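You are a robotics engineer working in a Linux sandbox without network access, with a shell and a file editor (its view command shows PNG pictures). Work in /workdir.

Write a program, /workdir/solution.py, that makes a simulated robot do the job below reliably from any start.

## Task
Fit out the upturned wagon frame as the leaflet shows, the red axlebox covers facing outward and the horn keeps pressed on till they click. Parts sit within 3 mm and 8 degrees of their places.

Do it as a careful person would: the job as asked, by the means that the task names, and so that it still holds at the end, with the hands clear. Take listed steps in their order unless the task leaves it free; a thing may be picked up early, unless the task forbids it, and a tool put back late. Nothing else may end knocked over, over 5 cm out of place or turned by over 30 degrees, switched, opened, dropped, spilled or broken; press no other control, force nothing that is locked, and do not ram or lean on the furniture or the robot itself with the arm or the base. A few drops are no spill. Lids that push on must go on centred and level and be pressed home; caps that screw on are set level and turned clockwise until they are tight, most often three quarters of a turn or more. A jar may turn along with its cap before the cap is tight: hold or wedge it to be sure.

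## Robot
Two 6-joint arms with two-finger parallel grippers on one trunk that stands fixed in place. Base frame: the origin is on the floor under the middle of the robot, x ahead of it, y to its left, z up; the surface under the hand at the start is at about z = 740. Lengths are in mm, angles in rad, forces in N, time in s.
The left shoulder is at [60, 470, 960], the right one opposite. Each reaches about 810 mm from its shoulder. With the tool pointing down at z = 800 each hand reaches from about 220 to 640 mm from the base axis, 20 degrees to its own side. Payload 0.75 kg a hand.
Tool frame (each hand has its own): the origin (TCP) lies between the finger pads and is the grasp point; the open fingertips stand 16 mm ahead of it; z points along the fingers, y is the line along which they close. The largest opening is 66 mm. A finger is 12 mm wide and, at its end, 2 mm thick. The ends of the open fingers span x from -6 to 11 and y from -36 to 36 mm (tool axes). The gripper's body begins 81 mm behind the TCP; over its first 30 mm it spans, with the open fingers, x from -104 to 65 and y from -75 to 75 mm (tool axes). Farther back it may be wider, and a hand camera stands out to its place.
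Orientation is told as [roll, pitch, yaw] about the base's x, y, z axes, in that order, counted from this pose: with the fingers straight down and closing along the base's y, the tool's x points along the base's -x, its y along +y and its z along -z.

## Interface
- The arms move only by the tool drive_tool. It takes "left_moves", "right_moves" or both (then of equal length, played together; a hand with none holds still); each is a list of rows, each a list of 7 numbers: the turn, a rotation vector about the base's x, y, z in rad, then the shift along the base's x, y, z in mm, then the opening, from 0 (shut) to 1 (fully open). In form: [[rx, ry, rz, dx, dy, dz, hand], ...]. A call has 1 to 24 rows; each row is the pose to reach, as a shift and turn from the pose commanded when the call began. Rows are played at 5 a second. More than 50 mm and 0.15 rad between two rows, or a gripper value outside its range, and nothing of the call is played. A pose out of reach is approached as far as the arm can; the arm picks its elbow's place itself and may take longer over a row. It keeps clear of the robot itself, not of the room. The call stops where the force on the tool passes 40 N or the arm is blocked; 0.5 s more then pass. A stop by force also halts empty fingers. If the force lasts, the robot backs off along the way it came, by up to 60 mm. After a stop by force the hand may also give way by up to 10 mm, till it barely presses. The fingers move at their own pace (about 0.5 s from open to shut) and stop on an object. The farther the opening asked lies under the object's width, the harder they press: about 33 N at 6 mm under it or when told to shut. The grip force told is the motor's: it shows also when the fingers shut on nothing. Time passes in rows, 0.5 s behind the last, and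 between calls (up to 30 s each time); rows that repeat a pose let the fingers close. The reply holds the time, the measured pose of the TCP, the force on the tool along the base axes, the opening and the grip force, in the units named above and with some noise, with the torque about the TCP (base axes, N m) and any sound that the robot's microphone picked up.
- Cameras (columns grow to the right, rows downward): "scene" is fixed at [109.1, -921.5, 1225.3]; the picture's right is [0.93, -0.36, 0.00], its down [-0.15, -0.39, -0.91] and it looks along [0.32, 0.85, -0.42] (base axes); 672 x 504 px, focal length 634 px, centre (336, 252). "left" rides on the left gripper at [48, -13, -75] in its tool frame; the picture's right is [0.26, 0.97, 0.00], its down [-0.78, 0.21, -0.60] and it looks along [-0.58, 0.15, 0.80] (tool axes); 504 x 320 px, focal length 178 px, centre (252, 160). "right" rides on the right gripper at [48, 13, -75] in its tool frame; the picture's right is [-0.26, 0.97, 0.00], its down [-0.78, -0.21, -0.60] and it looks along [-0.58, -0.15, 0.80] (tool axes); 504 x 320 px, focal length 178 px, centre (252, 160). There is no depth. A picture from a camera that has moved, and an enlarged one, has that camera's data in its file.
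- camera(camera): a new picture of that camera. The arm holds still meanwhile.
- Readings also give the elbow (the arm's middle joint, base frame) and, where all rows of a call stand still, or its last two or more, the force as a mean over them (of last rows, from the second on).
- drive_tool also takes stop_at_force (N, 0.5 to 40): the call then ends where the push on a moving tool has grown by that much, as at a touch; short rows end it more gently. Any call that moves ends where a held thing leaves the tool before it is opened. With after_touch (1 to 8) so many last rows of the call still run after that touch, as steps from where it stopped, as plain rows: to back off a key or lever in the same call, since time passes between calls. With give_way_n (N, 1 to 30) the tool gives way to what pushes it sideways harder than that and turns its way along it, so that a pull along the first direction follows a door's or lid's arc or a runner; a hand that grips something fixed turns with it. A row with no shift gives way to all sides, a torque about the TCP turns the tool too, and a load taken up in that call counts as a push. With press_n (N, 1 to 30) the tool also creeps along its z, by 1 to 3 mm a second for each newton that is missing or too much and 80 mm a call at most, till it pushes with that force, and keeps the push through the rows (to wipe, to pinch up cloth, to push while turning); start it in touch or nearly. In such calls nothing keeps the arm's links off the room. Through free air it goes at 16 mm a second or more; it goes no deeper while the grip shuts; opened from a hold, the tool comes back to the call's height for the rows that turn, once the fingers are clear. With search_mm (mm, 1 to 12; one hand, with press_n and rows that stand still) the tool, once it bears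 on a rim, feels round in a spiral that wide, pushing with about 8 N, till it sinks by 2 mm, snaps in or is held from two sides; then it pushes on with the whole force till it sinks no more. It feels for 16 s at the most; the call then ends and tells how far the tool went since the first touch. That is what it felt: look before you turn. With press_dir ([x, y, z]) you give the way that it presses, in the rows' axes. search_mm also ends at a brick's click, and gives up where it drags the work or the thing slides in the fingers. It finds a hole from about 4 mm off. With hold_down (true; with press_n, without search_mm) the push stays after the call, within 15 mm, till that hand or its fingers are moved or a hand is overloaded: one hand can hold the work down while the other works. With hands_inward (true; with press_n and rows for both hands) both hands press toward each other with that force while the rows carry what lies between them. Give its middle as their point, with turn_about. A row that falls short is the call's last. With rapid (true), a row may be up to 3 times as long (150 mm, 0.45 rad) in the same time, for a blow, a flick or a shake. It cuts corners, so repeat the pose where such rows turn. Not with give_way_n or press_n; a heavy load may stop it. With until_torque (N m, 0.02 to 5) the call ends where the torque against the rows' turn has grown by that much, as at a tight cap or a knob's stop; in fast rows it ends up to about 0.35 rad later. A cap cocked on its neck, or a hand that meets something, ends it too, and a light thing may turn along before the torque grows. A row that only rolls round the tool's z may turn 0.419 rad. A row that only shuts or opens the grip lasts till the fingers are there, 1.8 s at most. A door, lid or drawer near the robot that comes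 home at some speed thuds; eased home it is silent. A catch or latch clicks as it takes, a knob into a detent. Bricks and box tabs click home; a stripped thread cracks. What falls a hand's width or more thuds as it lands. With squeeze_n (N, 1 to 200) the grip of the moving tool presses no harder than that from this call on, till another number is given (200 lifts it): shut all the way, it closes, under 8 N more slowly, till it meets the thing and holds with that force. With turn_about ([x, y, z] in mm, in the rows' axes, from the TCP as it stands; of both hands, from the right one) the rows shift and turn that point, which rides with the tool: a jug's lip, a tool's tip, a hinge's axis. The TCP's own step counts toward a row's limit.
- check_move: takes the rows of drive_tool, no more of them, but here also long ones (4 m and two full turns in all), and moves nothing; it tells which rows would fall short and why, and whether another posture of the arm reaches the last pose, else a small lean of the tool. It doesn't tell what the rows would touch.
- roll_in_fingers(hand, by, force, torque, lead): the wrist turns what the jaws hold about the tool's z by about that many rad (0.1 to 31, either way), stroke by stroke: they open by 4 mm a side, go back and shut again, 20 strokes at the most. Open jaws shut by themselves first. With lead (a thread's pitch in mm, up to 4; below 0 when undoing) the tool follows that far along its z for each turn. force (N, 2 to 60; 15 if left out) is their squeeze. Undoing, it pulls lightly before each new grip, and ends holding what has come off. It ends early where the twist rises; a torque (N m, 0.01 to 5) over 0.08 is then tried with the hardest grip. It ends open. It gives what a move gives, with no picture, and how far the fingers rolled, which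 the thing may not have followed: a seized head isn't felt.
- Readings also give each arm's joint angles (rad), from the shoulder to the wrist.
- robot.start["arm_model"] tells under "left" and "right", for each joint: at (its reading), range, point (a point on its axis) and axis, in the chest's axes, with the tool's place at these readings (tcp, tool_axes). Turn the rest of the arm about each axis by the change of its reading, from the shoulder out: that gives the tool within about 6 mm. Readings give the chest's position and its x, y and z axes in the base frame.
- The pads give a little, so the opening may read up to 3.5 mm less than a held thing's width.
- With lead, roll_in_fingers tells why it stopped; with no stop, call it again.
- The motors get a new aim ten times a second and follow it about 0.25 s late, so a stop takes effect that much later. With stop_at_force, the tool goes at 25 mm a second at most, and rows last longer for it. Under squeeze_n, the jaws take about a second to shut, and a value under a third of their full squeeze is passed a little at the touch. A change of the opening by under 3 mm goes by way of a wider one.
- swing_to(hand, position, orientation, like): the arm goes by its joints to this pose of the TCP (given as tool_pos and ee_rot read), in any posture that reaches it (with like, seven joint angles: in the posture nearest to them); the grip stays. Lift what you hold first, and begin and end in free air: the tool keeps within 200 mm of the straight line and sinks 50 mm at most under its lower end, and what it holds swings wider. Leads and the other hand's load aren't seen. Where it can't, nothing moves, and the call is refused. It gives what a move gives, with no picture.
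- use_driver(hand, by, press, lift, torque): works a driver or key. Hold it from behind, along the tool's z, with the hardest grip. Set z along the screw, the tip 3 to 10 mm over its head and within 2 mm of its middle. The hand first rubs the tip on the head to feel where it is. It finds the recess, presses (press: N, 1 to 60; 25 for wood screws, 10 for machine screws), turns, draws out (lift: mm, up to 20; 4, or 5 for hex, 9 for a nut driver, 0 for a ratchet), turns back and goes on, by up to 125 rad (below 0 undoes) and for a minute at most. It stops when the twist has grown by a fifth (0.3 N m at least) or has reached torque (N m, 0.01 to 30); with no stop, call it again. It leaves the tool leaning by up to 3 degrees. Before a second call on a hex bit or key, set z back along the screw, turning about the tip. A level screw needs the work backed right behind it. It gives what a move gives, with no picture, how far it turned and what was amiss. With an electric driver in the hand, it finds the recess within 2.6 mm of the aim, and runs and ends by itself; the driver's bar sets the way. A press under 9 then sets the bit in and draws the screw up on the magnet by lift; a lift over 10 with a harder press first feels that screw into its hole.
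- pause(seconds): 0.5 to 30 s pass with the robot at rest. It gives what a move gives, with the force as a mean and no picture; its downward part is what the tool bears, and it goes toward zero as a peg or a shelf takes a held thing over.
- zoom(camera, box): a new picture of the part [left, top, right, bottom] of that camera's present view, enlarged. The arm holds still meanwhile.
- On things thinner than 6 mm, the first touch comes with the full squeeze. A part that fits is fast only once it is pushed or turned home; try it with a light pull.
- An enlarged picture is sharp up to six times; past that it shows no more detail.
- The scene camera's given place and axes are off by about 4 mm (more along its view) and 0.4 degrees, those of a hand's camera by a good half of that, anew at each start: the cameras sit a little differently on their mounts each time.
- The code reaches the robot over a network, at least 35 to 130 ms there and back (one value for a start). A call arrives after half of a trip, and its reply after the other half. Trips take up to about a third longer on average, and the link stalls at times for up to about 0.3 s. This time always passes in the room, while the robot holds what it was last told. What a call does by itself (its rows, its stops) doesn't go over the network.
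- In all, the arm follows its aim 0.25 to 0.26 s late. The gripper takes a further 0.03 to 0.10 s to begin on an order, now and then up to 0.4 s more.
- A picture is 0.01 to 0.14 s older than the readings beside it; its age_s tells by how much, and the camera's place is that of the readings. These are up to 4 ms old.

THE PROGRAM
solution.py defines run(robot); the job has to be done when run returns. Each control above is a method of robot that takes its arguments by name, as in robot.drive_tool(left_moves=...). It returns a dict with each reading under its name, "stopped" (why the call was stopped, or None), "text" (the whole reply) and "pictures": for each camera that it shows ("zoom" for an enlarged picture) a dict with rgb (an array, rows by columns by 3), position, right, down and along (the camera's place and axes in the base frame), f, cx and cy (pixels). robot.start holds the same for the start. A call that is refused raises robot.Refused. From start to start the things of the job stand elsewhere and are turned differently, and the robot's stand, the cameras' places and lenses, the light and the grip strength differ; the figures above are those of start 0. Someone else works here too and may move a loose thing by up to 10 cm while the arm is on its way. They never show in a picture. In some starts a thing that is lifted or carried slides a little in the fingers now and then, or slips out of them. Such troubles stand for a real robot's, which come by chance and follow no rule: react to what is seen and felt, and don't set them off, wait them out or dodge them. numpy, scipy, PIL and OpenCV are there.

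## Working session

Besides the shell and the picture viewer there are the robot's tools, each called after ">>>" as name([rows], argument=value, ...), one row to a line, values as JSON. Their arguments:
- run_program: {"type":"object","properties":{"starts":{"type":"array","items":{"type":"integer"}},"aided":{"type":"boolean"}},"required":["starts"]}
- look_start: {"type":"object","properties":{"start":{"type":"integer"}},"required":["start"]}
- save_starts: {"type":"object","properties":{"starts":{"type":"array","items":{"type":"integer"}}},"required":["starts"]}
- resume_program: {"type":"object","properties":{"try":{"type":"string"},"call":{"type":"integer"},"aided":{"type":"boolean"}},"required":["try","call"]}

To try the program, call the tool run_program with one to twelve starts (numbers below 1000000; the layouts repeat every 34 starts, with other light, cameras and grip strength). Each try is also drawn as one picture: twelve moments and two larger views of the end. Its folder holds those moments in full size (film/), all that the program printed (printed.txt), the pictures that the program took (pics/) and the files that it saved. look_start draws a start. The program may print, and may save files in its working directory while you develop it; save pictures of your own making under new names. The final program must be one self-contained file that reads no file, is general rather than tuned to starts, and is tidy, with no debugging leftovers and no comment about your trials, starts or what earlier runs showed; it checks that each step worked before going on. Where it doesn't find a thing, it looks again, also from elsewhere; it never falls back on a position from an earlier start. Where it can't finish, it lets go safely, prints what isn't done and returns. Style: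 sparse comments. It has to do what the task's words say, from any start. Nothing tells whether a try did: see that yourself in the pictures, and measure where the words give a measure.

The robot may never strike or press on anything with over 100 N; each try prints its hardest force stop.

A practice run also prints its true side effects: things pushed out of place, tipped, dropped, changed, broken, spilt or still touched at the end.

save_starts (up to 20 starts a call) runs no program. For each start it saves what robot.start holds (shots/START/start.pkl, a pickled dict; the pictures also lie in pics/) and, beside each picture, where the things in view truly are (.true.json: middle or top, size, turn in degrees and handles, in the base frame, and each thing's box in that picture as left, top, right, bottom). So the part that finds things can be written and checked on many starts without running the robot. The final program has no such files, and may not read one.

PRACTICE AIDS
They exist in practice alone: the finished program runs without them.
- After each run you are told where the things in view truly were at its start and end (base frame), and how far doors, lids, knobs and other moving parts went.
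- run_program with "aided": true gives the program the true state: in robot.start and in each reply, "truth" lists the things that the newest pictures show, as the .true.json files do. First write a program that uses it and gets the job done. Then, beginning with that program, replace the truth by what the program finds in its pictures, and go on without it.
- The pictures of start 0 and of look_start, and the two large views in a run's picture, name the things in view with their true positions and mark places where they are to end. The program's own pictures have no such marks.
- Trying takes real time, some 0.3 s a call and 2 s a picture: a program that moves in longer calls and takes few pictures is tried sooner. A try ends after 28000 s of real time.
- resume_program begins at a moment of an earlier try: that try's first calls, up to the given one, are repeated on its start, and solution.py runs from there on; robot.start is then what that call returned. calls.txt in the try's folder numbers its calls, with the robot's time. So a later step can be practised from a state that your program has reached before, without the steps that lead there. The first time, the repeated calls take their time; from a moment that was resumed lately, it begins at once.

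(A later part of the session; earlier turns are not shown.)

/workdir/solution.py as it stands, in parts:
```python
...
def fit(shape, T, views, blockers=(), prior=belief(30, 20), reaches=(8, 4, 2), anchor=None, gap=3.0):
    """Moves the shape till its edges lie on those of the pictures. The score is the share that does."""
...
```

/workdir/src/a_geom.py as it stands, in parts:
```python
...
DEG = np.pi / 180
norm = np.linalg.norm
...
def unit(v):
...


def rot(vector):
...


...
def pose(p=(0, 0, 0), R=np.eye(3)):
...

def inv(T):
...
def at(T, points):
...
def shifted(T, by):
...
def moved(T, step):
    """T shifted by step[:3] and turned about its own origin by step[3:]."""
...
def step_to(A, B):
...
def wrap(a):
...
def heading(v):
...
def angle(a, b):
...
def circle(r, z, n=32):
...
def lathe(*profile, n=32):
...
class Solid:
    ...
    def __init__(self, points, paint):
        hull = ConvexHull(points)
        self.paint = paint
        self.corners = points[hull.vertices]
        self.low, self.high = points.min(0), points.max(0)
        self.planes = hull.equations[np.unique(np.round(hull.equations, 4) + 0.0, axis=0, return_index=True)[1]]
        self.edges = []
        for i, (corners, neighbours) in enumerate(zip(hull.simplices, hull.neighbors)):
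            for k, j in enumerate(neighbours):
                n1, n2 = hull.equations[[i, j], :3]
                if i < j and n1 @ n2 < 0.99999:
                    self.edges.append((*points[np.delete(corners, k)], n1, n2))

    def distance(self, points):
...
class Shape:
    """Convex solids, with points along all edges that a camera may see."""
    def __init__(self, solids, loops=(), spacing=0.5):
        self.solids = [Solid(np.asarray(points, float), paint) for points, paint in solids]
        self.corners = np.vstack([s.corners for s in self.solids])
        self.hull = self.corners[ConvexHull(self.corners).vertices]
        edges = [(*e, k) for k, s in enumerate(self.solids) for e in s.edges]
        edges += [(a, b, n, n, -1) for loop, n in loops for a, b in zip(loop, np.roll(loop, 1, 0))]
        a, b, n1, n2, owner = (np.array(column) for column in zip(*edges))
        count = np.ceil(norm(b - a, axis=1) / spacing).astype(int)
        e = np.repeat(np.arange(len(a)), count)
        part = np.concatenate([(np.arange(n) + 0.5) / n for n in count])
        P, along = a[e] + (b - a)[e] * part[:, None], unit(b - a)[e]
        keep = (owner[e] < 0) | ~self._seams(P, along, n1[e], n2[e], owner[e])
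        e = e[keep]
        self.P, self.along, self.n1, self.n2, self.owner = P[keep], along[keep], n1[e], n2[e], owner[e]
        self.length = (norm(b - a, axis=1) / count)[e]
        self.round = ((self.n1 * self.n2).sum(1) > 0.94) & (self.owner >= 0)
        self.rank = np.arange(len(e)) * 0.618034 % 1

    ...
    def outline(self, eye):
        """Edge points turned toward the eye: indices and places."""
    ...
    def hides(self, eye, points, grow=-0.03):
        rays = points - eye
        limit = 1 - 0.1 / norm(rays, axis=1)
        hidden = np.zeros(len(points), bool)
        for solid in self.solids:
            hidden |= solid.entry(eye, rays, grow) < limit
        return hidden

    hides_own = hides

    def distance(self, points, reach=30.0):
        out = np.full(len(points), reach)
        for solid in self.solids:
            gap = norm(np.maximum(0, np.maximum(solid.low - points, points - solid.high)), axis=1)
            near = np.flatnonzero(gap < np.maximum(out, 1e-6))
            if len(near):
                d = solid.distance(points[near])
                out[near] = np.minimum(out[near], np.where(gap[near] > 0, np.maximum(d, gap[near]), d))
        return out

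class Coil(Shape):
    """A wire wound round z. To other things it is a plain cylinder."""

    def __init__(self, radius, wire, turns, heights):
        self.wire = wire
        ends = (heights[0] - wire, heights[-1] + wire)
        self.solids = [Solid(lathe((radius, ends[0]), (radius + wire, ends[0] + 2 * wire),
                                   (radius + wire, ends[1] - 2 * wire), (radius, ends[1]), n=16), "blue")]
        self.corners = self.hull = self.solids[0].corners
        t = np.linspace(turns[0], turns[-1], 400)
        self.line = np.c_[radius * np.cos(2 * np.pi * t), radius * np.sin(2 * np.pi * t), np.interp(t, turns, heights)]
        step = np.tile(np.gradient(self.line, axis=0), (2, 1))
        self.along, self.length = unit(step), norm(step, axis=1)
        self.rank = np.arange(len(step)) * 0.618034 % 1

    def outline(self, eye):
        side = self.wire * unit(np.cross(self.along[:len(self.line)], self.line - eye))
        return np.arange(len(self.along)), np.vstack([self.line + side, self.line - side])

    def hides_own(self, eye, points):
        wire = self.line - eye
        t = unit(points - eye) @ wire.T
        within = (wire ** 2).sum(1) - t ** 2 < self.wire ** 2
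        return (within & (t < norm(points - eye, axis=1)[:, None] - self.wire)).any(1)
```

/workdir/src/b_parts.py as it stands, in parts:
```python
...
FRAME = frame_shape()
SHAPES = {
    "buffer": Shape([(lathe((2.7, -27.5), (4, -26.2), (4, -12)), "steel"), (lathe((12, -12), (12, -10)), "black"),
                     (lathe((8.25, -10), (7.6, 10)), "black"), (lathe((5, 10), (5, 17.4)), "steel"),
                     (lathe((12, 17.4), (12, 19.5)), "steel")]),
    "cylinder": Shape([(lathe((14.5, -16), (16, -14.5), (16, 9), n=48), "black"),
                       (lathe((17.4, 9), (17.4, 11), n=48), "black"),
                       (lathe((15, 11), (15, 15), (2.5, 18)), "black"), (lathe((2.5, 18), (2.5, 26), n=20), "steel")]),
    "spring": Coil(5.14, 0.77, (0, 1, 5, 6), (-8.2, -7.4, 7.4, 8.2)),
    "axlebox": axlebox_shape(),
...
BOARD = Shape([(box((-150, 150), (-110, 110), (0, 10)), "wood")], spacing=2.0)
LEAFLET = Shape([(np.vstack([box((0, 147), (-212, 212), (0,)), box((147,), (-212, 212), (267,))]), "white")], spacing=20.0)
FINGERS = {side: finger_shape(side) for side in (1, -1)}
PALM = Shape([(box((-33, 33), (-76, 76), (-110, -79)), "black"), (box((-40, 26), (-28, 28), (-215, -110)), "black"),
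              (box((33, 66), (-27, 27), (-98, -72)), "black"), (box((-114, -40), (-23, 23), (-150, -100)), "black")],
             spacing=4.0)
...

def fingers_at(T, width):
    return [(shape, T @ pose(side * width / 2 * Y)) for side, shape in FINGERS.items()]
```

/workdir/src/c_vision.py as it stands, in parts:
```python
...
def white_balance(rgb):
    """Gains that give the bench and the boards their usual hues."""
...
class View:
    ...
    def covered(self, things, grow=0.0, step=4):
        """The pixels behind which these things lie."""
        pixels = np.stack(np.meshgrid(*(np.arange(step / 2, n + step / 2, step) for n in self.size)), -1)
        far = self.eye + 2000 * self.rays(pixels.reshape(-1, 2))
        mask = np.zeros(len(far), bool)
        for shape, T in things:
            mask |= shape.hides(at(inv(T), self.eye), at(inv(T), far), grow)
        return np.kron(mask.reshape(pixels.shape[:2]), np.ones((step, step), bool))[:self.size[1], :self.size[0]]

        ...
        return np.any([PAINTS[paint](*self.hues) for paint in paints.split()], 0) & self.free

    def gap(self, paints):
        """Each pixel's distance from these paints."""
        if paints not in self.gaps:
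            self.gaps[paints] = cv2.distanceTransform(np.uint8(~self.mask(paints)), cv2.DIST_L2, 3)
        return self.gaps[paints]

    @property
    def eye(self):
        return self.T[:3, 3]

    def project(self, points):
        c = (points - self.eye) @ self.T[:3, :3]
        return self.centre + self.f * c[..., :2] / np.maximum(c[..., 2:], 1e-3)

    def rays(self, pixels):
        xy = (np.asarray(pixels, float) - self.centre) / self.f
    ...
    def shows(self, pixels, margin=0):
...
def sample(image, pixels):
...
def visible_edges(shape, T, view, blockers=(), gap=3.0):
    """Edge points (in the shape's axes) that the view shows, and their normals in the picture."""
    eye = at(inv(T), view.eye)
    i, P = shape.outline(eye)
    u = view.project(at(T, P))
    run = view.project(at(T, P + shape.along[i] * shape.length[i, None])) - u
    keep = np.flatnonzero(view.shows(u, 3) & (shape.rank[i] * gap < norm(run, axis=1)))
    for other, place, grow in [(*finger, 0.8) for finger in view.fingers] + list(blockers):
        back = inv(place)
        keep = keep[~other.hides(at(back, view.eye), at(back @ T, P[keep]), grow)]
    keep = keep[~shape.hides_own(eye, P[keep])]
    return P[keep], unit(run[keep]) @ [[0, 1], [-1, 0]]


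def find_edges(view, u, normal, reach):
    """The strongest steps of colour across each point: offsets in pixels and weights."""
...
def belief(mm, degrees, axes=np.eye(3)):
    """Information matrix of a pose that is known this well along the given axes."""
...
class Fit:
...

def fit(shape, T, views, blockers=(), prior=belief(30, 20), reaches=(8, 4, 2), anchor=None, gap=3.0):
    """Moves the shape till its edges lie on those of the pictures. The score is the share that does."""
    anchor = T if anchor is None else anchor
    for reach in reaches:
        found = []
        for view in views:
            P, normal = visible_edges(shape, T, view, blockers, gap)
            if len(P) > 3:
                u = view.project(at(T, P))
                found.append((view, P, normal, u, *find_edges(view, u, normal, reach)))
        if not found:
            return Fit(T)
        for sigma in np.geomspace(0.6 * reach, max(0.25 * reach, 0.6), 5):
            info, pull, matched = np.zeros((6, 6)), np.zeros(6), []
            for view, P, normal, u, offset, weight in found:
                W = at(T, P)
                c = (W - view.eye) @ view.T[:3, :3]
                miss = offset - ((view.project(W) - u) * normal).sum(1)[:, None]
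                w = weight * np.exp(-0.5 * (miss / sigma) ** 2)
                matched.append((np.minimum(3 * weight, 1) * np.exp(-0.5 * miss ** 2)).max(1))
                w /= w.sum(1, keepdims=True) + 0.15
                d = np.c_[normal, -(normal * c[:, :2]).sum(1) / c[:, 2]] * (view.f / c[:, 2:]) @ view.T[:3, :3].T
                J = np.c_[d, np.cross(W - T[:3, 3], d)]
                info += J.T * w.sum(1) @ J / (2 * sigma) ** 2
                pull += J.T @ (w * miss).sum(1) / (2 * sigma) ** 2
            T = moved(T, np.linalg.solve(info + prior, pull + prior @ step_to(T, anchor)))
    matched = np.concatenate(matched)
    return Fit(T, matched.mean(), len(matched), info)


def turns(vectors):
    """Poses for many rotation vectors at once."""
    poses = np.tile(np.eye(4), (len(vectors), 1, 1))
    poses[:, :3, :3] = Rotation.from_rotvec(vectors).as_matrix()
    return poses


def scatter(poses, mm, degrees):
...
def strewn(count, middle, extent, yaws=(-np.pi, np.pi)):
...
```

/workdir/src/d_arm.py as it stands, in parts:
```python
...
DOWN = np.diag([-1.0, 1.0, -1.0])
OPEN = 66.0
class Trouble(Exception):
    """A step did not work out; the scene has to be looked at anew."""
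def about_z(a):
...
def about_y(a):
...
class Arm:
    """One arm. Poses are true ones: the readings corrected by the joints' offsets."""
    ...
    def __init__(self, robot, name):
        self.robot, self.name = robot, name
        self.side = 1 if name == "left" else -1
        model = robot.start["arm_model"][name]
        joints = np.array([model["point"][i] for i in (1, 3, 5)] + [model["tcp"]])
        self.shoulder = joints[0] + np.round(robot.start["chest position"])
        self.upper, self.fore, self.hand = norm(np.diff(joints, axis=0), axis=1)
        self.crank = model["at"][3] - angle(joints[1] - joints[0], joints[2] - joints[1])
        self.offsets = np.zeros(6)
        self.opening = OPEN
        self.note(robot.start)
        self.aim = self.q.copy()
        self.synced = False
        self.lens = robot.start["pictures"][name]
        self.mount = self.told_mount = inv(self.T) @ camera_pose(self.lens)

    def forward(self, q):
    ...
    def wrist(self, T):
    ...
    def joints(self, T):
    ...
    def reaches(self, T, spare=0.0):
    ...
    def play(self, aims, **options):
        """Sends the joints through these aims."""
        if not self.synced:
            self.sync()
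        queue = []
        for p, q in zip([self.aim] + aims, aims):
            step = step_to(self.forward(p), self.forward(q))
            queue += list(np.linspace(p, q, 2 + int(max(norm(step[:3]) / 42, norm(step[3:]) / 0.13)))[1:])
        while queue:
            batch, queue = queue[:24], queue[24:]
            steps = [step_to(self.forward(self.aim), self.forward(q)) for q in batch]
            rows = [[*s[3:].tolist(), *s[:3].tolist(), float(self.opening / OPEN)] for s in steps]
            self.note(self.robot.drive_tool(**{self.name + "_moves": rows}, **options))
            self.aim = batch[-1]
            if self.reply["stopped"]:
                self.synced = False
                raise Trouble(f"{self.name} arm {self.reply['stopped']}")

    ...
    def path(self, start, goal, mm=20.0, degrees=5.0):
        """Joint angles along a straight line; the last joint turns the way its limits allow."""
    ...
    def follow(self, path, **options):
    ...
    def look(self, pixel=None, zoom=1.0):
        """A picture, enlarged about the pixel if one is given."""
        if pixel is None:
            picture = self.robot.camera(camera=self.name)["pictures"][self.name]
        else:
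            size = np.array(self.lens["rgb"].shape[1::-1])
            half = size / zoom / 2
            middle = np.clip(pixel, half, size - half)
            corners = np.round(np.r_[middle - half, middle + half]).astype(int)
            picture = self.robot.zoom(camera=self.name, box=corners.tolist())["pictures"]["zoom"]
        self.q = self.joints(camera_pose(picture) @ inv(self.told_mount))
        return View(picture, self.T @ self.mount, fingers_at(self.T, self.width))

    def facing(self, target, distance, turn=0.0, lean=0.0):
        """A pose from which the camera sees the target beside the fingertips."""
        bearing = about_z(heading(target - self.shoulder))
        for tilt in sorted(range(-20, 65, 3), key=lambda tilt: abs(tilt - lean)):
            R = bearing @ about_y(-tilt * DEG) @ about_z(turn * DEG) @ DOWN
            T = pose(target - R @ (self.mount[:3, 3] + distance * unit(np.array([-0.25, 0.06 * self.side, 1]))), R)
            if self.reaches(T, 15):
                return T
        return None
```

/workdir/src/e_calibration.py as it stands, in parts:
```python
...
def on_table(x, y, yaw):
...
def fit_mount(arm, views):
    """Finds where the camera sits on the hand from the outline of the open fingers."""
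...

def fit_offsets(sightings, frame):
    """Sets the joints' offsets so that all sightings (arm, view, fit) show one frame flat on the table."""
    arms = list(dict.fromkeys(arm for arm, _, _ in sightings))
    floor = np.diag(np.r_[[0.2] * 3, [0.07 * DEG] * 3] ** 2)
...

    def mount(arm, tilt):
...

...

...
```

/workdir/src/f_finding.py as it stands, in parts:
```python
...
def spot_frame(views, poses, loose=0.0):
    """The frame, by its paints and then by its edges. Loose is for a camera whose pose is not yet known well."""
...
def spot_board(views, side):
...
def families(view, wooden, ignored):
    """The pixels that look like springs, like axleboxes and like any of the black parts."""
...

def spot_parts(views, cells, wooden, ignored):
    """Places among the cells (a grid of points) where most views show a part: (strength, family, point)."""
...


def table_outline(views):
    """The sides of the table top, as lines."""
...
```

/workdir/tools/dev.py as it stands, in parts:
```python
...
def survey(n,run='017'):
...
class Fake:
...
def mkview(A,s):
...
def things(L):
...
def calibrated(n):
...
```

View /workdir/tmp/a.png

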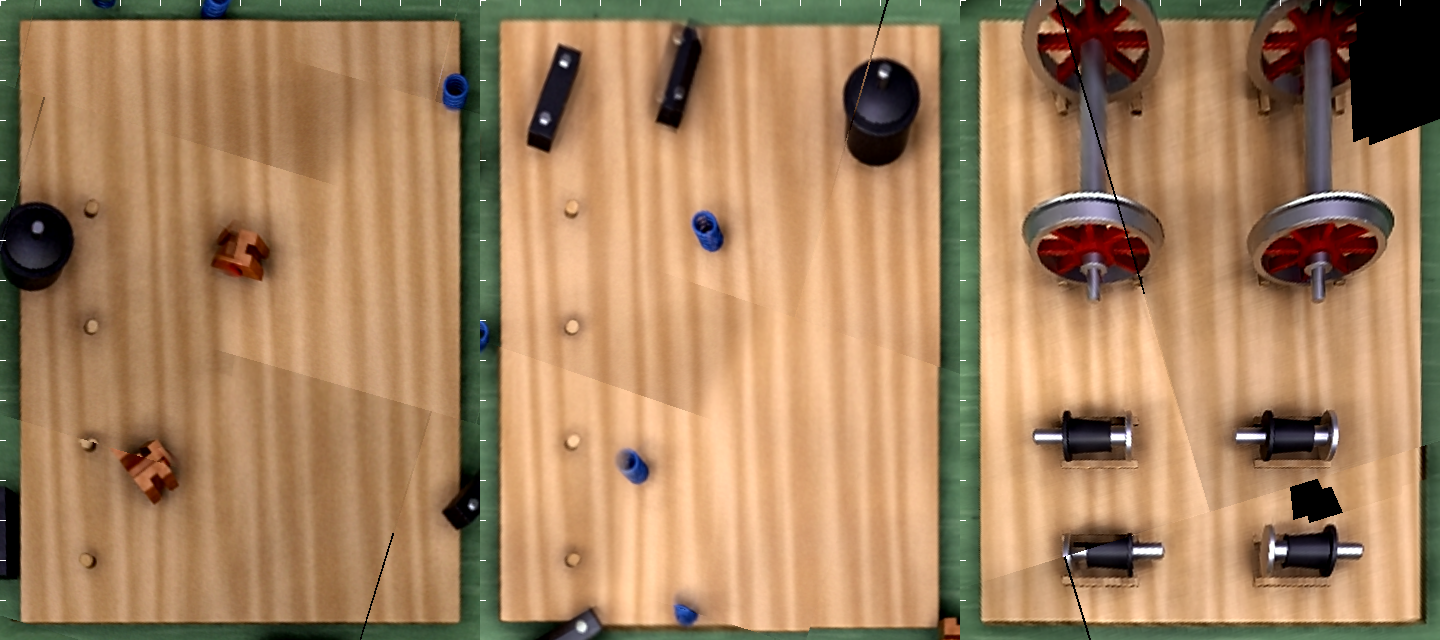

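```bash
cd /workdir && python - <<'E'
s=open('src/e_calibration.py').read()
i=s.index('def fit_offsets')
s=s[:i]+'''def fit_offsets(sightings, targets):
    """Sets the joints' offsets so that the sightings (arm, view, target's name, fit) agree on things flat on the table.
    Corrects the targets' poses too, and tells how far off each sighting remains."""
    arms, names = list(dict.fromkeys(s[0] for s in sightings)), list(dict.fromkeys(s[2] for s in sightings))
    floor = np.diag(np.r_[[0.2] * 3, [0.07 * DEG] * 3] ** 2)
    scales = [np.linalg.inv(np.linalg.cholesky(np.linalg.inv(s[3].info + belief(50, 50)) + floor)) for s in sightings]

    def unpack(x):
        for arm, own in zip(arms, x[:8 * len(arms)].reshape(-1, 8)):
            arm.offsets = own[:6].copy()
            arm.mount = pose(12 * Z, rot([*own[6:], 0])) @ pose(-12 * Z) @ arm.finger_mount
        targets.update({name: on_table(*place) for name, place in zip(names, x[8 * len(arms):].reshape(-1, 3))})

    def misses(x):
        unpack(x)
        out = [scale @ step_to(found.T, view.T @ inv(arm.forward(view.q + arm.offsets) @ arm.mount) @ targets[name])
               for (arm, view, name, found), scale in zip(sightings, scales)]
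        return np.r_[np.ravel(out), x[:8 * len(arms)] / np.tile([1, 1, 1, 3, 3, 3, 0.2, 0.2], len(arms)) / DEG]

    start = np.r_[np.ravel([[*arm.offsets, 0, 0] for arm in arms]),
                  np.ravel([[*targets[name][:2, 3], heading(targets[name][:, 0])] for name in names])]
    result = least_squares(misses, start, x_scale="jac", loss="soft_l1", f_scale=2, ftol=1e-4)
    return norm(misses(result.x)[:6 * len(sightings)].reshape(-1, 6), axis=1)
'''
open('src/e_calibration.py','w').write(s)
E
cat > tools/cal3.py <<'E'
exec(open('/workdir/tools/dev.py').read())
CAL={}
for n in [0,1,2,3,4,5,7,8,9,10,14,15]:
    L,S=survey(n); R=Fake(L,f'017_start{n}'); tr=things(L)[0]; sight=[];AA={};t=time.time();G={}
    for arm in('left','right'):
        A=AA[arm]=Arm(R,arm); SS=[s for s in S if s['arm']==arm]; A.gains=white_balance(SS[0]['pic']['rgb'])
        M=fit_mount(A,[mkview(A,s) for s in SS if s['tag']=='fing'])
        F=spot_frame([mkview(A,SS[0])],strewn(8000,(520,0,740),(220,300,10)),1.)
        G.setdefault('frame',F.T)
        if F.T[:3,0]@G['frame'][:3,0]<0: F.T=F.T@pose(R=about_z(np.pi))
        sight.append((A,mkview(A,SS[0]),'frame',F)); fit_offsets(sight,G)
        for s in SS:
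            if s['tag']=='cal':
                v=mkview(A,s); F=spot_frame([v],scatter(np.array([G['frame']]*300),5,1),.5); sight.append((A,v,'frame',F)); fit_offsets(sight,G)
    o0={a:A.offsets.copy() for a,A in AA.items()}
    for a,A in AA.items(): G[a]=spot_board([mkview(A,s) for s in S if s['arm']==a and s['tag'] in('wide','first')],A.side)
    for it in range(2):
        sight=[]
        for s in S:
            if s['tag'] in('first','cal','wide'):
                v=mkview(AA[s['arm']],s)
                for name,sh in(('frame',FRAME),(s['arm'],BOARD)):
                    if norm(v.eye-G[name][:3,3])>480: continue
                    F=fit(sh,G[name],[v],prior=belief(3,.5),reaches=(4,2))
                    if F.score>.6 and F.count>60: sight.append((AA[s['arm']],v,name,F))
        res=fit_offsets(sight,G)
    print(n,len(sight),np.percentile(res,(50,90,100)).round(1),[((A.offsets-o0[a])/DEG).round(1) for a,A in AA.items()],(G['frame'][:2,3]-tr['centre'][:2]).round(1),'%.1f'%(wrap(2*(heading(G['frame'][:,0])-tr['yaw']*DEG))/2/DEG),'%.0fs'%(time.time()-t))
    CAL[n]=dict(frame=G['frame'],**{A.name:(A.offsets,A.mount,A.gains) for A in AA.values()})
pickle.dump(CAL,open('tmp/cal3.pkl','wb'))
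E
export OMP_NUM_THREADS=1; python tools/cal3.py; cat > tmp/t2.py <<'E'
exec(open('/workdir/tools/dev.py').read())
for n in [0,1,2,3,4,5,7,8,9,10,14,15]:
    L,S,AA,frame=calibrated(n);out=[]
    for t in things(L):
        k={'wheelset':'wheelset','brake cylinder':'cylinder'}.get(t['name'])
        if not k or (k=='cylinder' and t['tilt']>2):continue
        H=[s['v'] for s in S if s['tag']=='half' and s['arm']==('left' if k=='wheelset' else 'right')]
        T=pose(t['centre'],about_z((t['yaw']+90)*DEG)@rot(90*DEG*Y)) if k=='wheelset' else pose(t['centre']-5*Z)
        F=max([fit(SHAPES[k],shifted(T,d*X),H,prior=belief(10,2),reaches=(8,4,2)) for d in(-10,-5,0,5)],key=lambda f:f.score)
        out.append('%s %.2f %s'%(k[0],F.score,(F.T-T)[:3,3].round(1)))
    print(n,*out)
E
python tmp/t2.py
```

```text
0 31 [2.7 4.7 7.4] [array([ 0. , -0. , -0. , -0. ,  0.1,  0.4]), array([ 0. ,  0.2, -0.6,  0. ,  0.4,  0. ])] [-2.7  3. ] 0.6 8s
1 33 [2.  2.6 4. ] [array([ 0.1, -0. ,  0. ,  0. ,  0. ,  0. ]), array([ 0. , -0. ,  0.1, -0. , -0.2, -0.3])] [ 2.4 -1.3] -0.1 8s
2 29 [1.9 3.1 4.5] [array([ 0.1,  0. , -0.1, -0. ,  0.1,  0.1]), array([-0. ,  0.1, -0.1,  0.1, -0. ,  0.1])] [0.6 2.8] 0.3 8s
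3 31 [2.1 3.1 5.1] [array([-0. ,  0.1, -0.1,  0. ,  0. , -0.2]), array([-0. ,  0. , -0.1, -0. ,  0. , -0. ])] [-3.8  2.8] 0.3 7s
4 33 [2.5 4.7 7.1] [array([ 0. ,  0.1, -0.4, -0. ,  0.4, -0.3]), array([ 0. ,  0.1, -0.3, -0. ,  0.2, -0.4])] [-8.  -3.6] -0.8 7s
5 29 [3.  4.7 8.1] [array([-0.2,  0.2, -0.2,  0.2, -0.1, -0.2]), array([-0. , -0.1,  0. , -0.2,  0.2,  0.3])] [0.3 2.1] 0.6 8s
7 30 [2.4 4.9 6. ] [array([ 0. ,  0.1, -0.2, -0. ,  0.3, -0.1]), array([ 0.1,  0.3, -0.6, -0.1,  0.5, -0. ])] [ 1.8 -6.4] -0.1 7s
8 34 [1.5 2.  2.5] [array([ 0. ,  0.2, -0.3,  0.1,  0.2, -0. ]), array([ 0. ,  0.2, -0.3, -0.1,  0.1,  0. ])] [-8.8  2.7] 0.1 7s
9 29 [3.  6.  8.6] [array([-0. , -0. , -0. ,  0. ,  0.1, -0.2]), array([ 0.1,  0.1, -0.3,  0. ,  0.2,  0.2])] [-6.9  2.7] 0.4 7s
10 33 [2.1 4.  5.8] [array([ 0. , -0.2,  0.2, -0. , -0. ,  0.5]), array([ 0.1,  0.3, -0.6, -0.1,  0.6,  0.2])] [-7.6 -1.4] -0.3 7s
14 29 [3.1 4.3 5.5] [array([ 0.1, -0.1,  0.4, -0.1, -0.5,  0.1]), array([-0.1,  0.1, -0.1, -0. , -0. , -0.4])] [-6.4  0.4] 0.6 7s
15 30 [3.  5.  7.4] [array([ 0.1,  0.1, -0.3,  0. ,  0.3, -0. ]), array([ 0.1,  0.1, -0.1, -0.1, -0.2,  0.1])] [-3.6  0.6] -0.6 7s
0 w 0.68 [-1.9  4.2 -1.3] w 0.74 [-3.  4.  1.] c 0.80 [ 0.4  2.1 -0.3]
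1 w 0.79 [ 4.5 -0.9  0.2] w 0.80 [ 4.1 -1.1  0.5] c 0.79 [ 3.2 -1.   0.7]
2 w 0.81 [-1.6  4.1  0.1] w 0.81 [-1.2  3.5  0.5] c 0.65 [ 1.7  3.7 -2. ]
3 w 0.83 [-7.2  3.   0.8] w 0.81 [-7.3  3.2  0.7] c 0.77 [-2.8  3.5  0. ]
4 w 0.73 [-2.  -2.5 -0.7] w 0.77 [-3.3 -3.5 -0.8]
5 w 0.85 [-2.7  2.3  1.5] w 0.86 [-2.   1.5  1.5] c 0.77 [ 2.8  1.4 -0.1]
7 w 0.75 [ 5.  -5.   0.4] w 0.59 [ 5.9 -4.8 -2.4] c 0.66 [ 0.1 -6.6 -1.4]
8 w 0.80 [-10.3   3.    0.2] w 0.80 [-9.7  2.5  0.1] c 0.82 [-6.8  1.6  0.3]
9 w 0.85 [-11.4   3.8   2.5] w 0.85 [-9.9  3.6  1.9] c 0.68 [-4.4  3.5 -2.2]
10 w 0.85 [-7.3 -0.3  0.9] w 0.80 [-7.1 -1.2  1.2] c 0.74 [-6.6 -0.9 -0.9]
14 w 0.75 [-4.9  0.7 -0.3] w 0.79 [-5.3  1.   1.1] c 0.83 [-3.8  0.7 -1.2]
15 w 0.85 [-2.2  1.5 -0.7] w 0.82 [-2.1  1.1 -1.3]
```

```bash
cd /workdir && export OMP_NUM_THREADS=1 && sed -i "s|    CAL\[n\]=dict(frame=G\['frame'\],|    CAL[n]=dict(G=G,sight=[(A.name,v.q,v.T,F.T,F.info,nm) for A,v,nm,F in sight],frame=G['frame'],|" tools/cal3.py && python tools/cal3.py >/dev/null; cat > tools/cal4.py <<'E'
exec(open('/workdir/tools/dev.py').read())
CAL=pickle.load(open('tmp/cal3.pkl','rb'))
floor = np.diag(np.r_[[0.2] * 3, [0.07 * DEG] * 3] ** 2)
modes={'base':[], 'z':[8], 'ztilt':[8,9,10], 'roll':[20],'len':[16,17,13],'mp':[11,12],'scale':[27],'all':[8,9,10,11,12,16,17]}
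tot={m:[] for m in modes}
def fk(self,q,roll,a,b):
    R = about_z(q[0])@ about_y(q[1] + self.crank); p = self.shoulder + R[:, 2] * (self.upper+a)
    R = R @about_y(-self.crank)@about_z(roll)@ about_y(q[2]); p = p + R[:, 2] * (self.fore+b)
    R = R @ about_z(q[3]) @ about_y(q[4]) @ about_z(q[5]); return pose(p + R[:, 2] * self.hand, R)
for n in (0,4,5,8,9,14,15):
    C=CAL[n];L=pickle.load(open(f'runs/017_start{n}/log.pkl','rb')); R=Fake(L,f'017_start{n}'); tr=things(L)[0]
    for arm in('left','right'):
        A=Arm(R,arm); A.offsets,A.mount,_=C[arm]; D=[s for s in C['sight'] if s[0]==arm]
        sc=[np.linalg.inv(np.linalg.cholesky(np.linalg.inv(s[4] + belief(50, 50)) + floor)) for s in D]; txt=''
        for m,extra in modes.items():
            idx=list(range(8))+[14,15,21,22,23]+extra
            def res(y):
                x=np.zeros(30);x[idx]=y;out=[];W=pose((500,0,740+x[8]),rot([x[9]*DEG,x[10]*DEG,0]))@pose((-500,0,-740))
                G={'frame':W@moved(C['frame'],np.r_[x[0],x[1],0,0,0,x[2]*DEG]),arm:W@moved(C['G'][arm],np.r_[x[21],x[22],0,0,0,x[23]*DEG])}
                for s,k in zip(D,sc):
                    cam=fk(A,s[1]+A.offsets+np.r_[0,x[3:8]*DEG],x[20]*DEG,x[16],x[17])@moved(A.mount,np.r_[x[11:14],x[14:16]*DEG,0])
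                    M=inv(cam)@G[s[5]];M[:3,3]*=1+x[27]*.01
                    out.append(k@step_to(s[3],s[2]@M))
                return np.r_[np.ravel(out),y*.01]
            r=least_squares(res,np.zeros(len(idx)),method='lm',ftol=1e-4);e=np.sqrt(np.mean(r.fun[:6*len(D)]**2));tot[m].append(e)
            txt+='| %.1f %s'%(e,r.x[13:].round(1) if m!='all' else '')
        print(n,arm[0],txt)
for m in tot:print(m,np.mean(tot[m]).round(2),end='; ')
E
python tools/cal4.py
```

```text
0 l | 0.9 []| 0.9 [-0.7]| 0.8 [ 3.1 -0.3 -0.1]| 0.9 [0.1]| 0.8 [ 0.1  0.5 -0.6]| 0.7 [ 1.  -0.4]| 0.8 [0.2]| 0.6 
0 r | 1.1 []| 1.0 [-3.1]| 0.7 [0.3 0.4 0.2]| 1.0 [-0.3]| 0.9 [ 1.   0.4 -1.6]| 0.9 [1.  1.2]| 1.0 [0.3]| 0.5 
4 l | 1.2 []| 1.2 [-2.5]| 0.9 [-4.4 -0.   0.5]| 1.2 [0.1]| 1.1 [-0.4 -0.6 -2. ]| 1.2 [0.6 0.3]| 1.2 [-0.1]| 0.8 
4 r | 1.4 []| 1.3 [-2.8]| 1.2 [-0.1  0.3  0.1]| 1.3 [-0.1]| 1.2 [ 0.7 -0.5 -1.6]| 1.3 [ 0.2 -0.4]| 1.4 [0.]| 1.2 
5 l | 1.4 []| 1.3 [3.]| 1.1 [10.6 -0.5 -0.6]| 1.3 [-0.1]| 1.2 [1.3 1.2 2. ]| 1.2 [-1.1 -0.8]| 1.3 [0.3]| 1.0 
5 r | 1.3 []| 1.2 [-4.4]| 1.1 [-9.2 -0.3  0.3]| 1.3 [0.1]| 1.1 [ 0.1 -1.  -2.2]| 1.1 [ 0.9 -1.2]| 1.3 [-0.2]| 1.0 
8 l | 0.6 []| 0.6 [-0.8]| 0.6 [-0.7 -0.  -0. ]| 0.6 [-0.1]| 0.6 [-0.1  0.2 -0.3]| 0.6 [0.3 0.1]| 0.6 [0.]| 0.6 
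8 r | 0.6 []| 0.6 [-0.5]| 0.5 [ 3.5  0.3 -0.4]| 0.6 [0.1]| 0.5 [ 0.8  1.  -0.3]| 0.6 [-0.1  0.2]| 0.6 [0.2]| 0.5 
9 l | 1.2 []| 1.2 [3.]| 1.1 [ 8.4 -0.4 -0.5]| 1.1 [-0.4]| 1.1 [0.8 1.4 0.8]| 1.2 [0.4 0.6]| 1.2 [0.3]| 1.0 
9 r | 1.4 []| 1.3 [-2.8]| 1.2 [ 1.8  0.4 -0.1]| 1.4 [-0.2]| 1.2 [ 0.4  0.3 -2.7]| 1.3 [0.7 1.4]| 1.4 [0.2]| 1.1 
14 l | 1.1 []| 1.1 [-0.3]| 1.0 [ 8.8 -0.7 -0.6]| 1.1 [-0.1]| 1.0 [1.8 1.2 0.9]| 1.0 [-0.7  0.9]| 1.0 [0.4]| 0.8 
14 r | 1.1 []| 1.0 [-1.5]| 0.8 [ 5.9  0.5 -0.4]| 1.0 [0.1]| 0.9 [ 1.1  0.6 -1. ]| 1.0 [-0.7  0.2]| 1.0 [0.2]| 0.7 
15 l | 1.5 []| 1.4 [-3.7]| 1.0 [-7.2 -0.   0.7]| 1.4 [0.5]| 1.3 [-0.4 -1.2 -2.7]| 1.3 [ 1.7 -0.2]| 1.5 [-0.]| 0.8 
15 r | 1.4 []| 1.4 [-0.5]| 1.3 [ 0.5  0.  -0.2]| 1.3 [0.3]| 1.4 [-0.2  0.7 -0.4]| 1.4 [-0.5  0.1]| 1.4 [-0.]| 1.3 
base 1.14; z 1.1; ztilt 0.95; roll 1.11; len 1.02; mp 1.05; scale 1.11; all 0.85; 
```

```bash
cd /workdir && python - <<'E'
s=open('src/a_geom.py').read()
s=s.replace('''        self.edges = []
''','''        self.faces = points[hull.simplices]
        self.edges = []
''')
s=s.replace('''    hides_own = hides

''','''    def skin(self, spacing):
        """Points all over the surface."""
        points = [self.corners]
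        for a, b, c in np.vstack([solid.faces for solid in self.solids]):
            n = int(1.5 * max(norm(b - a), norm(c - a), norm(c - b)) / spacing) + 1
            i, j = np.triu_indices(n + 1)
            points.append(a + np.outer(i / n, b - a) + np.outer((j - i) / n, c - a))
        points = np.vstack(points)
        return points[np.unique(np.round(points / spacing), axis=0, return_index=True)[1]]

''')
s=s[:s.index('class Coil')].rstrip()+'\n'
s=s.replace("        self.hull = self.corners[ConvexHull(self.corners).vertices]\n","        self.hull = self.corners[ConvexHull(self.corners).vertices]\n        self.low, self.high = self.hull.min(0), self.hull.max(0)\n")
open('src/a_geom.py','w').write(s)
s=open('src/b_parts.py').read()
s=s.replace('''Coil(5.14, 0.77, (0, 1, 5, 6), (-8.2, -7.4, 7.4, 8.2))''','''Shape([(lathe((5.4, -8.7), (5.9, -8), (5.9, 8), (5.4, 8.7), n=24), "blue")])''')
s=s.replace('''LEAFLET = ''','''PEGS = Shape([(lathe((4.5, 10), (4.5, 18), n=8) + [x, 74.5, 0], "wood") for x in (55, -3.5, -62, -120.5)], spacing=4.0)
LEAFLET = ''')
s+='''

FINGER_SKINS = {side: np.vstack([fine[fine[:, 2] > -12], coarse[coarse[:, 2] <= -12]])
                for side, shape in FINGERS.items() for fine, coarse in [(shape.skin(2.5), shape.skin(5))]}
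PALM_SKIN = PALM.skin(12)
SKINS = {kind: shape.skin(5) for kind, shape in SHAPES.items()}


def hand_skin(width):
    return np.vstack([PALM_SKIN] + [skin + side * width / 2 * Y for side, skin in FINGER_SKINS.items()])
'''
open('src/b_parts.py','w').write(s)

s=open('src/c_vision.py').read()
s=s.replace("shape.hides_own(","shape.hides(")
i=s.index('def fit(shape');j=s.index('def turns(')
s=s[:i]+'''def slopes(view, points, normal):
    """How many pixels the points go along the normals for a millimetre along each axis."""
    c = (points - view.eye) @ view.T[:3, :3]
    depth = -(normal * c[..., :2]).sum(-1, keepdims=True) / c[..., 2:]
    return np.concatenate([normal + 0 * depth, depth], -1) * (view.f / c[..., 2:]) @ view.T[:3, :3].T


def fit(shape, T, views, blockers=(), prior=belief(30, 20), reaches=(8, 4, 2), anchor=None, gap=3.0, slack=0.001):
    """Moves the shape till its edges lie on those of the pictures. The score is the share that does.
    Each picture may be shifted by about slack degrees."""
    anchor = T if anchor is None else anchor
    shifts = np.zeros((len(views), 2))
    stiffness = np.repeat([(slack * DEG * view.f) ** -2 for view in views], 2)
    for reach in reaches:
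        found = []
        for k, view in enumerate(views):
            P, normal = visible_edges(shape, T, view, blockers, gap)
            if len(P) > 3:
                u = view.project(at(T, P)) + shifts[k]
                found.append((k, P, normal, u, *find_edges(view, u, normal, reach)))
        if not found:
            return Fit(T)
        for sigma in np.geomspace(0.6 * reach, max(0.25 * reach, 0.6), 5):
            info, matched = np.diag(np.r_[np.zeros(6), stiffness]), []
            pull = np.r_[prior @ step_to(T, anchor), -stiffness * shifts.ravel()]
            for k, P, normal, u, offset, weight in found:
                W = at(T, P)
                miss = offset - ((views[k].project(W) + shifts[k] - u) * normal).sum(1)[:, None]
                w = weight * np.exp(-0.5 * (miss / sigma) ** 2)
                matched.append((np.minimum(3 * weight, 1) * np.exp(-0.5 * miss ** 2)).max(1))
                w /= w.sum(1, keepdims=True) + 0.15
                d = slopes(views[k], W, normal)
                J = np.c_[d, np.cross(W - T[:3, 3], d), np.kron(np.eye(len(views))[k], normal)]
                info += J.T * w.sum(1) @ J / (2 * sigma) ** 2
                pull += J.T @ (w * miss).sum(1) / (2 * sigma) ** 2
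            step = np.linalg.solve(info + np.pad(prior, (0, shifts.size)), pull)
            T, shifts = moved(T, step[:6]), shifts + step[6:].reshape(-1, 2)
    matched = np.concatenate(matched)
    return Fit(T, matched.mean(), len(matched), info[:6, :6])


AROUND = circle(1, 0, 32)[:, :2]


def extent(view, mask, hidden=None):
    """How far the mask reaches in each direction, and where that is its true end."""
    y, x = np.nonzero(mask)
    if len(x) < 30:
        return np.zeros(len(AROUND)), np.zeros(len(AROUND))
    reach = np.c_[x, y] @ AROUND.T
    shown = np.pad((view.free if hidden is None else ~hidden)[1:-1, 1:-1], 1)
    shown = cv2.erode(np.uint8(shown), np.ones((7, 7)))
    last = reach.argmax(0)
    return reach.max(0) + 0.3, np.float64(shown[y[last], x[last]])


def fit_outline(shape, poses, views, extents, prior, rounds=8):
    """Fits many poses at once to the extents of the shape's masks. Gives them and their mean misses in mm."""
    anchors, poses = poses, poses.copy()
    for scale in np.geomspace(5, 0.3, rounds):
        info = np.tile(prior, (len(poses), 1, 1))
        back = Rotation.from_matrix(anchors[:, :3, :3] @ poses[:, :3, :3].transpose(0, 2, 1)).as_rotvec()
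        pull = np.c_[(anchors - poses)[:, :3, 3], back] @ prior
        arms = shape.hull @ poses[:, :3, :3].transpose(0, 2, 1)
        cost, count = 3.0, 1.0
        for view, (reach, valid) in zip(views, extents):
            reached = view.project(arms + poses[:, None, :3, 3]) @ AROUND.T
            arm = np.take_along_axis(arms, reached.argmax(1)[..., None], 1)
            d = slopes(view, arm + poses[:, None, :3, 3], AROUND)
            miss = (reach - reached.max(1)) / norm(d, axis=2)
            J = np.concatenate([unit(d), np.cross(arm, unit(d))], 2)
            weighted = J.transpose(0, 2, 1) * (valid / (scale ** 2 + miss ** 2))[:, None]
            info, pull = info + weighted @ J, pull + (weighted @ miss[..., None])[..., 0]
            cost, count = cost + np.minimum(abs(miss), 3) @ valid, count + valid.sum()
        step = np.linalg.solve(info, pull[..., None])[..., 0]
        poses[:, :3, :3] = turns(step[:, 3:])[:, :3, :3] @ poses[:, :3, :3]
        poses[:, :3, 3] += step[:, :3]
    return poses, cost / count


'''+s[j:]
open('src/c_vision.py','w').write(s)

s=open('src/f_finding.py').read()
i=s.index('def spot_parts');j=s.index('def table_outline')
s=s[:i]+'''def part_map(views, cells, wooden, ignored):
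    """For a grid of points, how strongly the views show each family of parts there."""
    votes = np.zeros((*cells.shape[:2], 4), np.float32)
    for view in views:
        u = view.project(cells)
        steep = (view.eye - cells)[..., 2] > 0.55 * norm(view.eye - cells, axis=2)
        votes += sample(np.float32(families(view, wooden, ignored)), u) * (view.shows(u) & steep)[..., None]
    return votes[..., :3] / (votes[..., 3:] + 0.3) * np.float32([2.2, 1.3, 1])


'''+s[j:]
open('src/f_finding.py','w').write(s)

s=open('src/d_arm.py').read()
i=s.index('    def facing(')
s=s[:i].rstrip()+'''

    def look_at(self, point, span):
        """A picture that shows about span mm around the point."""
        camera = self.camera()
        depth = (point - camera.eye) @ camera.T[:3, 2]
        zoom = camera.size[1] / camera.f * depth ** 2 / norm(point - camera.eye) / span
        return self.look(camera.project(point), np.clip(zoom, 1, 6))
'''
s=s.replace('''        return View(picture, self.T @ self.mount, fingers_at(self.T, self.width))''','''        view = View(picture, self.T @ self.mount, fingers_at(self.T, self.width), self.gains)
        view.q = self.q
        return view''')
s=s.replace("        self.opening = OPEN\n        self.note","        self.opening = OPEN\n        self.gains = np.ones(3)\n        self.load = None\n        self.note")
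s=s.replace('''            if self.reply["stopped"]:
                self.synced = False
                raise Trouble(f"{self.name} arm {self.reply['stopped']}")''','''            if self.reply["stopped"] or any("out of reach" in key for key in self.reply):
                self.synced = False
                raise Trouble(f"{self.name} arm: {self.reply['stopped'] or 'out of reach'}")''')
s=s.replace('''    @property
    def T(self):''','''    def drawn_in(self, T):
        """The pose, shifted toward the shoulder if it lies too far out."""
        w = self.wrist(T)
        limit = np.sqrt(max((self.upper + self.fore - 20) ** 2 - w[2] ** 2, 1))
        return shifted(T, -unit(w * [1, 1, 0]) * max(norm(w[:2]) - limit, 0))

    @property
    def T(self):''')
open('src/d_arm.py','w').write(s)
E
cat > src/g_bench.py <<'E'
# ---------------------------------------------------------------- what is known of the bench

class Part:
    def __init__(self, kind, T):
        self.kind, self.T, self.shape = kind, T, SHAPES[kind]
        self.failures = 0

    @property
    def middle(self):
        return self.T[:3, 3]


class Bench:
    def __init__(self):
        self.frame = self.leaflet = self.outline = None
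        self.boards = {}
        self.parts = []
        self.fitted = set()

    def wagon(self, frame=None):
        frame = self.frame if frame is None else frame
        if frame is None:
            return []
        return [(FRAME, frame)] + [(SHAPES[kind], frame @ PLACES[kind][i]) for kind, i in self.fitted]

    def wooden(self):
        return [(BOARD, T) for T in self.boards.values()]

    def fixtures(self):
        pegs = [(PEGS, self.boards["right"])] if "right" in self.boards else []
        return self.wooden() + pegs + ([] if self.leaflet is None else [(LEAFLET, self.leaflet)])

    def things(self, without=None):
        return self.wagon() + self.fixtures() + [(part.shape, part.T) for part in self.parts if part is not without]

    def off_boards(self, points):
        """The distance from the nearest board, below 0 on one."""
        gaps = [(abs(at(inv(T), points)[..., :2]) - BOARD.high[:2]).max(-1) for T in self.boards.values()]
        return np.min(gaps + [np.full(points.shape[:-1], 500.0)], 0)

    def height(self, points):
        return TABLE + BOARD.high[2] * (self.off_boards(points) < 0)

    def inside(self, points):
        """The distance from the table's edge."""
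        return -(points[..., :2] @ self.outline[:, :2].T + self.outline[:, 2]).max(-1)


def clearance(points, things, reach=20.0):
    least = reach
    low, high = points.min(0) - reach, points.max(0) + reach
    for shape, T in things:
        corners = at(T, shape.hull)
        first, last = corners.min(0), corners.max(0)
        if (first < high).all() and (last > low).all():
            near = points[((points > first - reach) & (points < last + reach)).all(1)]
            if len(near):
                least = min(least, shape.distance(at(inv(T), near), max(least, 0.1)).min())
    return least
E
cat > src/h_worker.py <<'E'
# ---------------------------------------------------------------- moving about and looking

class Scout:
    """Moves the arms through free air and keeps the picture of the bench up to date."""

    def __init__(self, robot):
        self.robot = robot
        self.arms = [Arm(robot, "left"), Arm(robot, "right")]
        self.bench = Bench()

    def room(self, arm, T, things, width=None):
        points = hand_skin(arm.width if width is None else width)
        if arm.load:
            points = np.vstack([points, at(arm.load.T, SKINS[arm.load.kind])])
        points = at(T, points)
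        return min(clearance(points, things), points[:, 2].min() - TABLE)

    def route(self, arm, goal):
        """The lowest way to the goal that stays clear of everything."""
        start, things = arm.T, self.bench.things()
        ends = [(T[:3, 3], self.room(arm, T, things) - 1.5) for T in (start, goal)]

        def clear(q):
            T = arm.forward(q + arm.offsets)
            return self.room(arm, T, things) >= min(16, *(room + 0.15 * norm(T[:3, 3] - p) for p, room in ends))

        for height in (0, 70, 100, 130, 170, 220, 280):
            back = max(height - 170, 0) * X
            stops = [start] + [arm.drawn_in(shifted(T, (TABLE + height - T[2, 3]) * Z - back))
                               for T in (start, goal) if T[2, 3] < TABLE + height] + [goal]
            legs = [arm.path(a, b, 32, 7) for a, b in zip(stops, stops[1:])]
            if all(clear(q) for leg in legs for q in leg):
                return [q for leg in legs for q in leg + leg[-1:]][:-1]
        raise Trouble(f"no clear way for the {arm.name} arm")

    def park(self, arm):
        home = pose((290, 540 * arm.side, 1000), DOWN)
        if norm(arm.T[:3, 3] - home[:3, 3]) > 50:
            arm.follow(self.route(arm, home))

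    def go(self, arm, goal):
        for other in self.arms:
            if other is not arm:
                self.park(other)
        arm.follow(self.route(arm, goal))

    def facing(self, arm, point, distance, turn=0.0, lean=0.0, sway=0.0):
        """A pose from which the camera sees the point beside the fingertips."""
        R = about_z(heading(point - arm.shoulder)) @ rot([sway * DEG, -lean * DEG, 0]) @ about_z(turn * DEG) @ DOWN
        return pose(point - R @ (arm.mount[:3, 3] + distance * unit(np.array([-0.25, 0.06 * arm.side, 1]))), R)

    def face(self, arm, point, distance, turn=0.0, lean=0.0):
        for more, tilt in sorted(itertools.product((0, 50, 100), range(-20, 65, 4)),
                                 key=lambda option: option[0] + abs(option[1] - lean)):
            T = self.facing(arm, point, distance + more, turn, tilt)
            if arm.reaches(T, 15) and self.room(arm, T, self.bench.things()) > 18:
                return self.go(arm, T)
        raise Trouble(f"the {arm.name} camera can't get there")

    def viewpoint(self, arm, point, distance, earlier=(), without=None):
        """A pose near the present one with a free sight of the point, well apart from earlier views."""
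        options, things = [], self.bench.things(without)
        for more, turn, lean, sway in itertools.product((0, 50), (0, 50, -50, 100, -100), (-12, 0, 15, 30, 45),
                                                        (0, 20, -20, 35, -35)):
            T = self.facing(arm, point, distance + more, turn, lean, sway)
            if arm.reaches(T, 10):
                sight = at(T, arm.mount[:3, 3]) - point
                alike = sum(max(0, 42 * DEG - angle(sight, view.eye - point)) for view in earlier)
                options.append((6 * alike + 2 * angle(sight, Z) ** 2 + 0.4 * norm(arm.joints(T) - arm.q) + more / 50, T))
        for _, T in sorted(options, key=lambda option: option[0]):
            eye, marks = at(T, arm.mount[:3, 3]), point + circle(10, 6, 6)
            if self.room(arm, T, things) > 15 and not any(
                    shape.hides(at(inv(place), eye), at(inv(place), marks)).mean() > 0.4 for shape, place in things):
                return T
        return None
E
sed -i 's/^def fingers_at/PLACES = {kind: places(kind) for kind in SHAPES}\n\n\ndef fingers_at/' src/b_parts.py; python -c "
import time;t=time.time();exec(open('tools/dev.py').read());print(time.time()-t,len(PALM_SKIN),len(FINGER_SKINS[1]),{k:(len(v),len(SHAPES[k].hull)) for k,v in SKINS.items()})"
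```

```text
0.749267578125 559 717 {'buffer': (157, 128), 'cylinder': (232, 244), 'spring': (42, 96), 'axlebox': (166, 40), 'wheelset': (990, 296), 'keep': (78, 14)}
```

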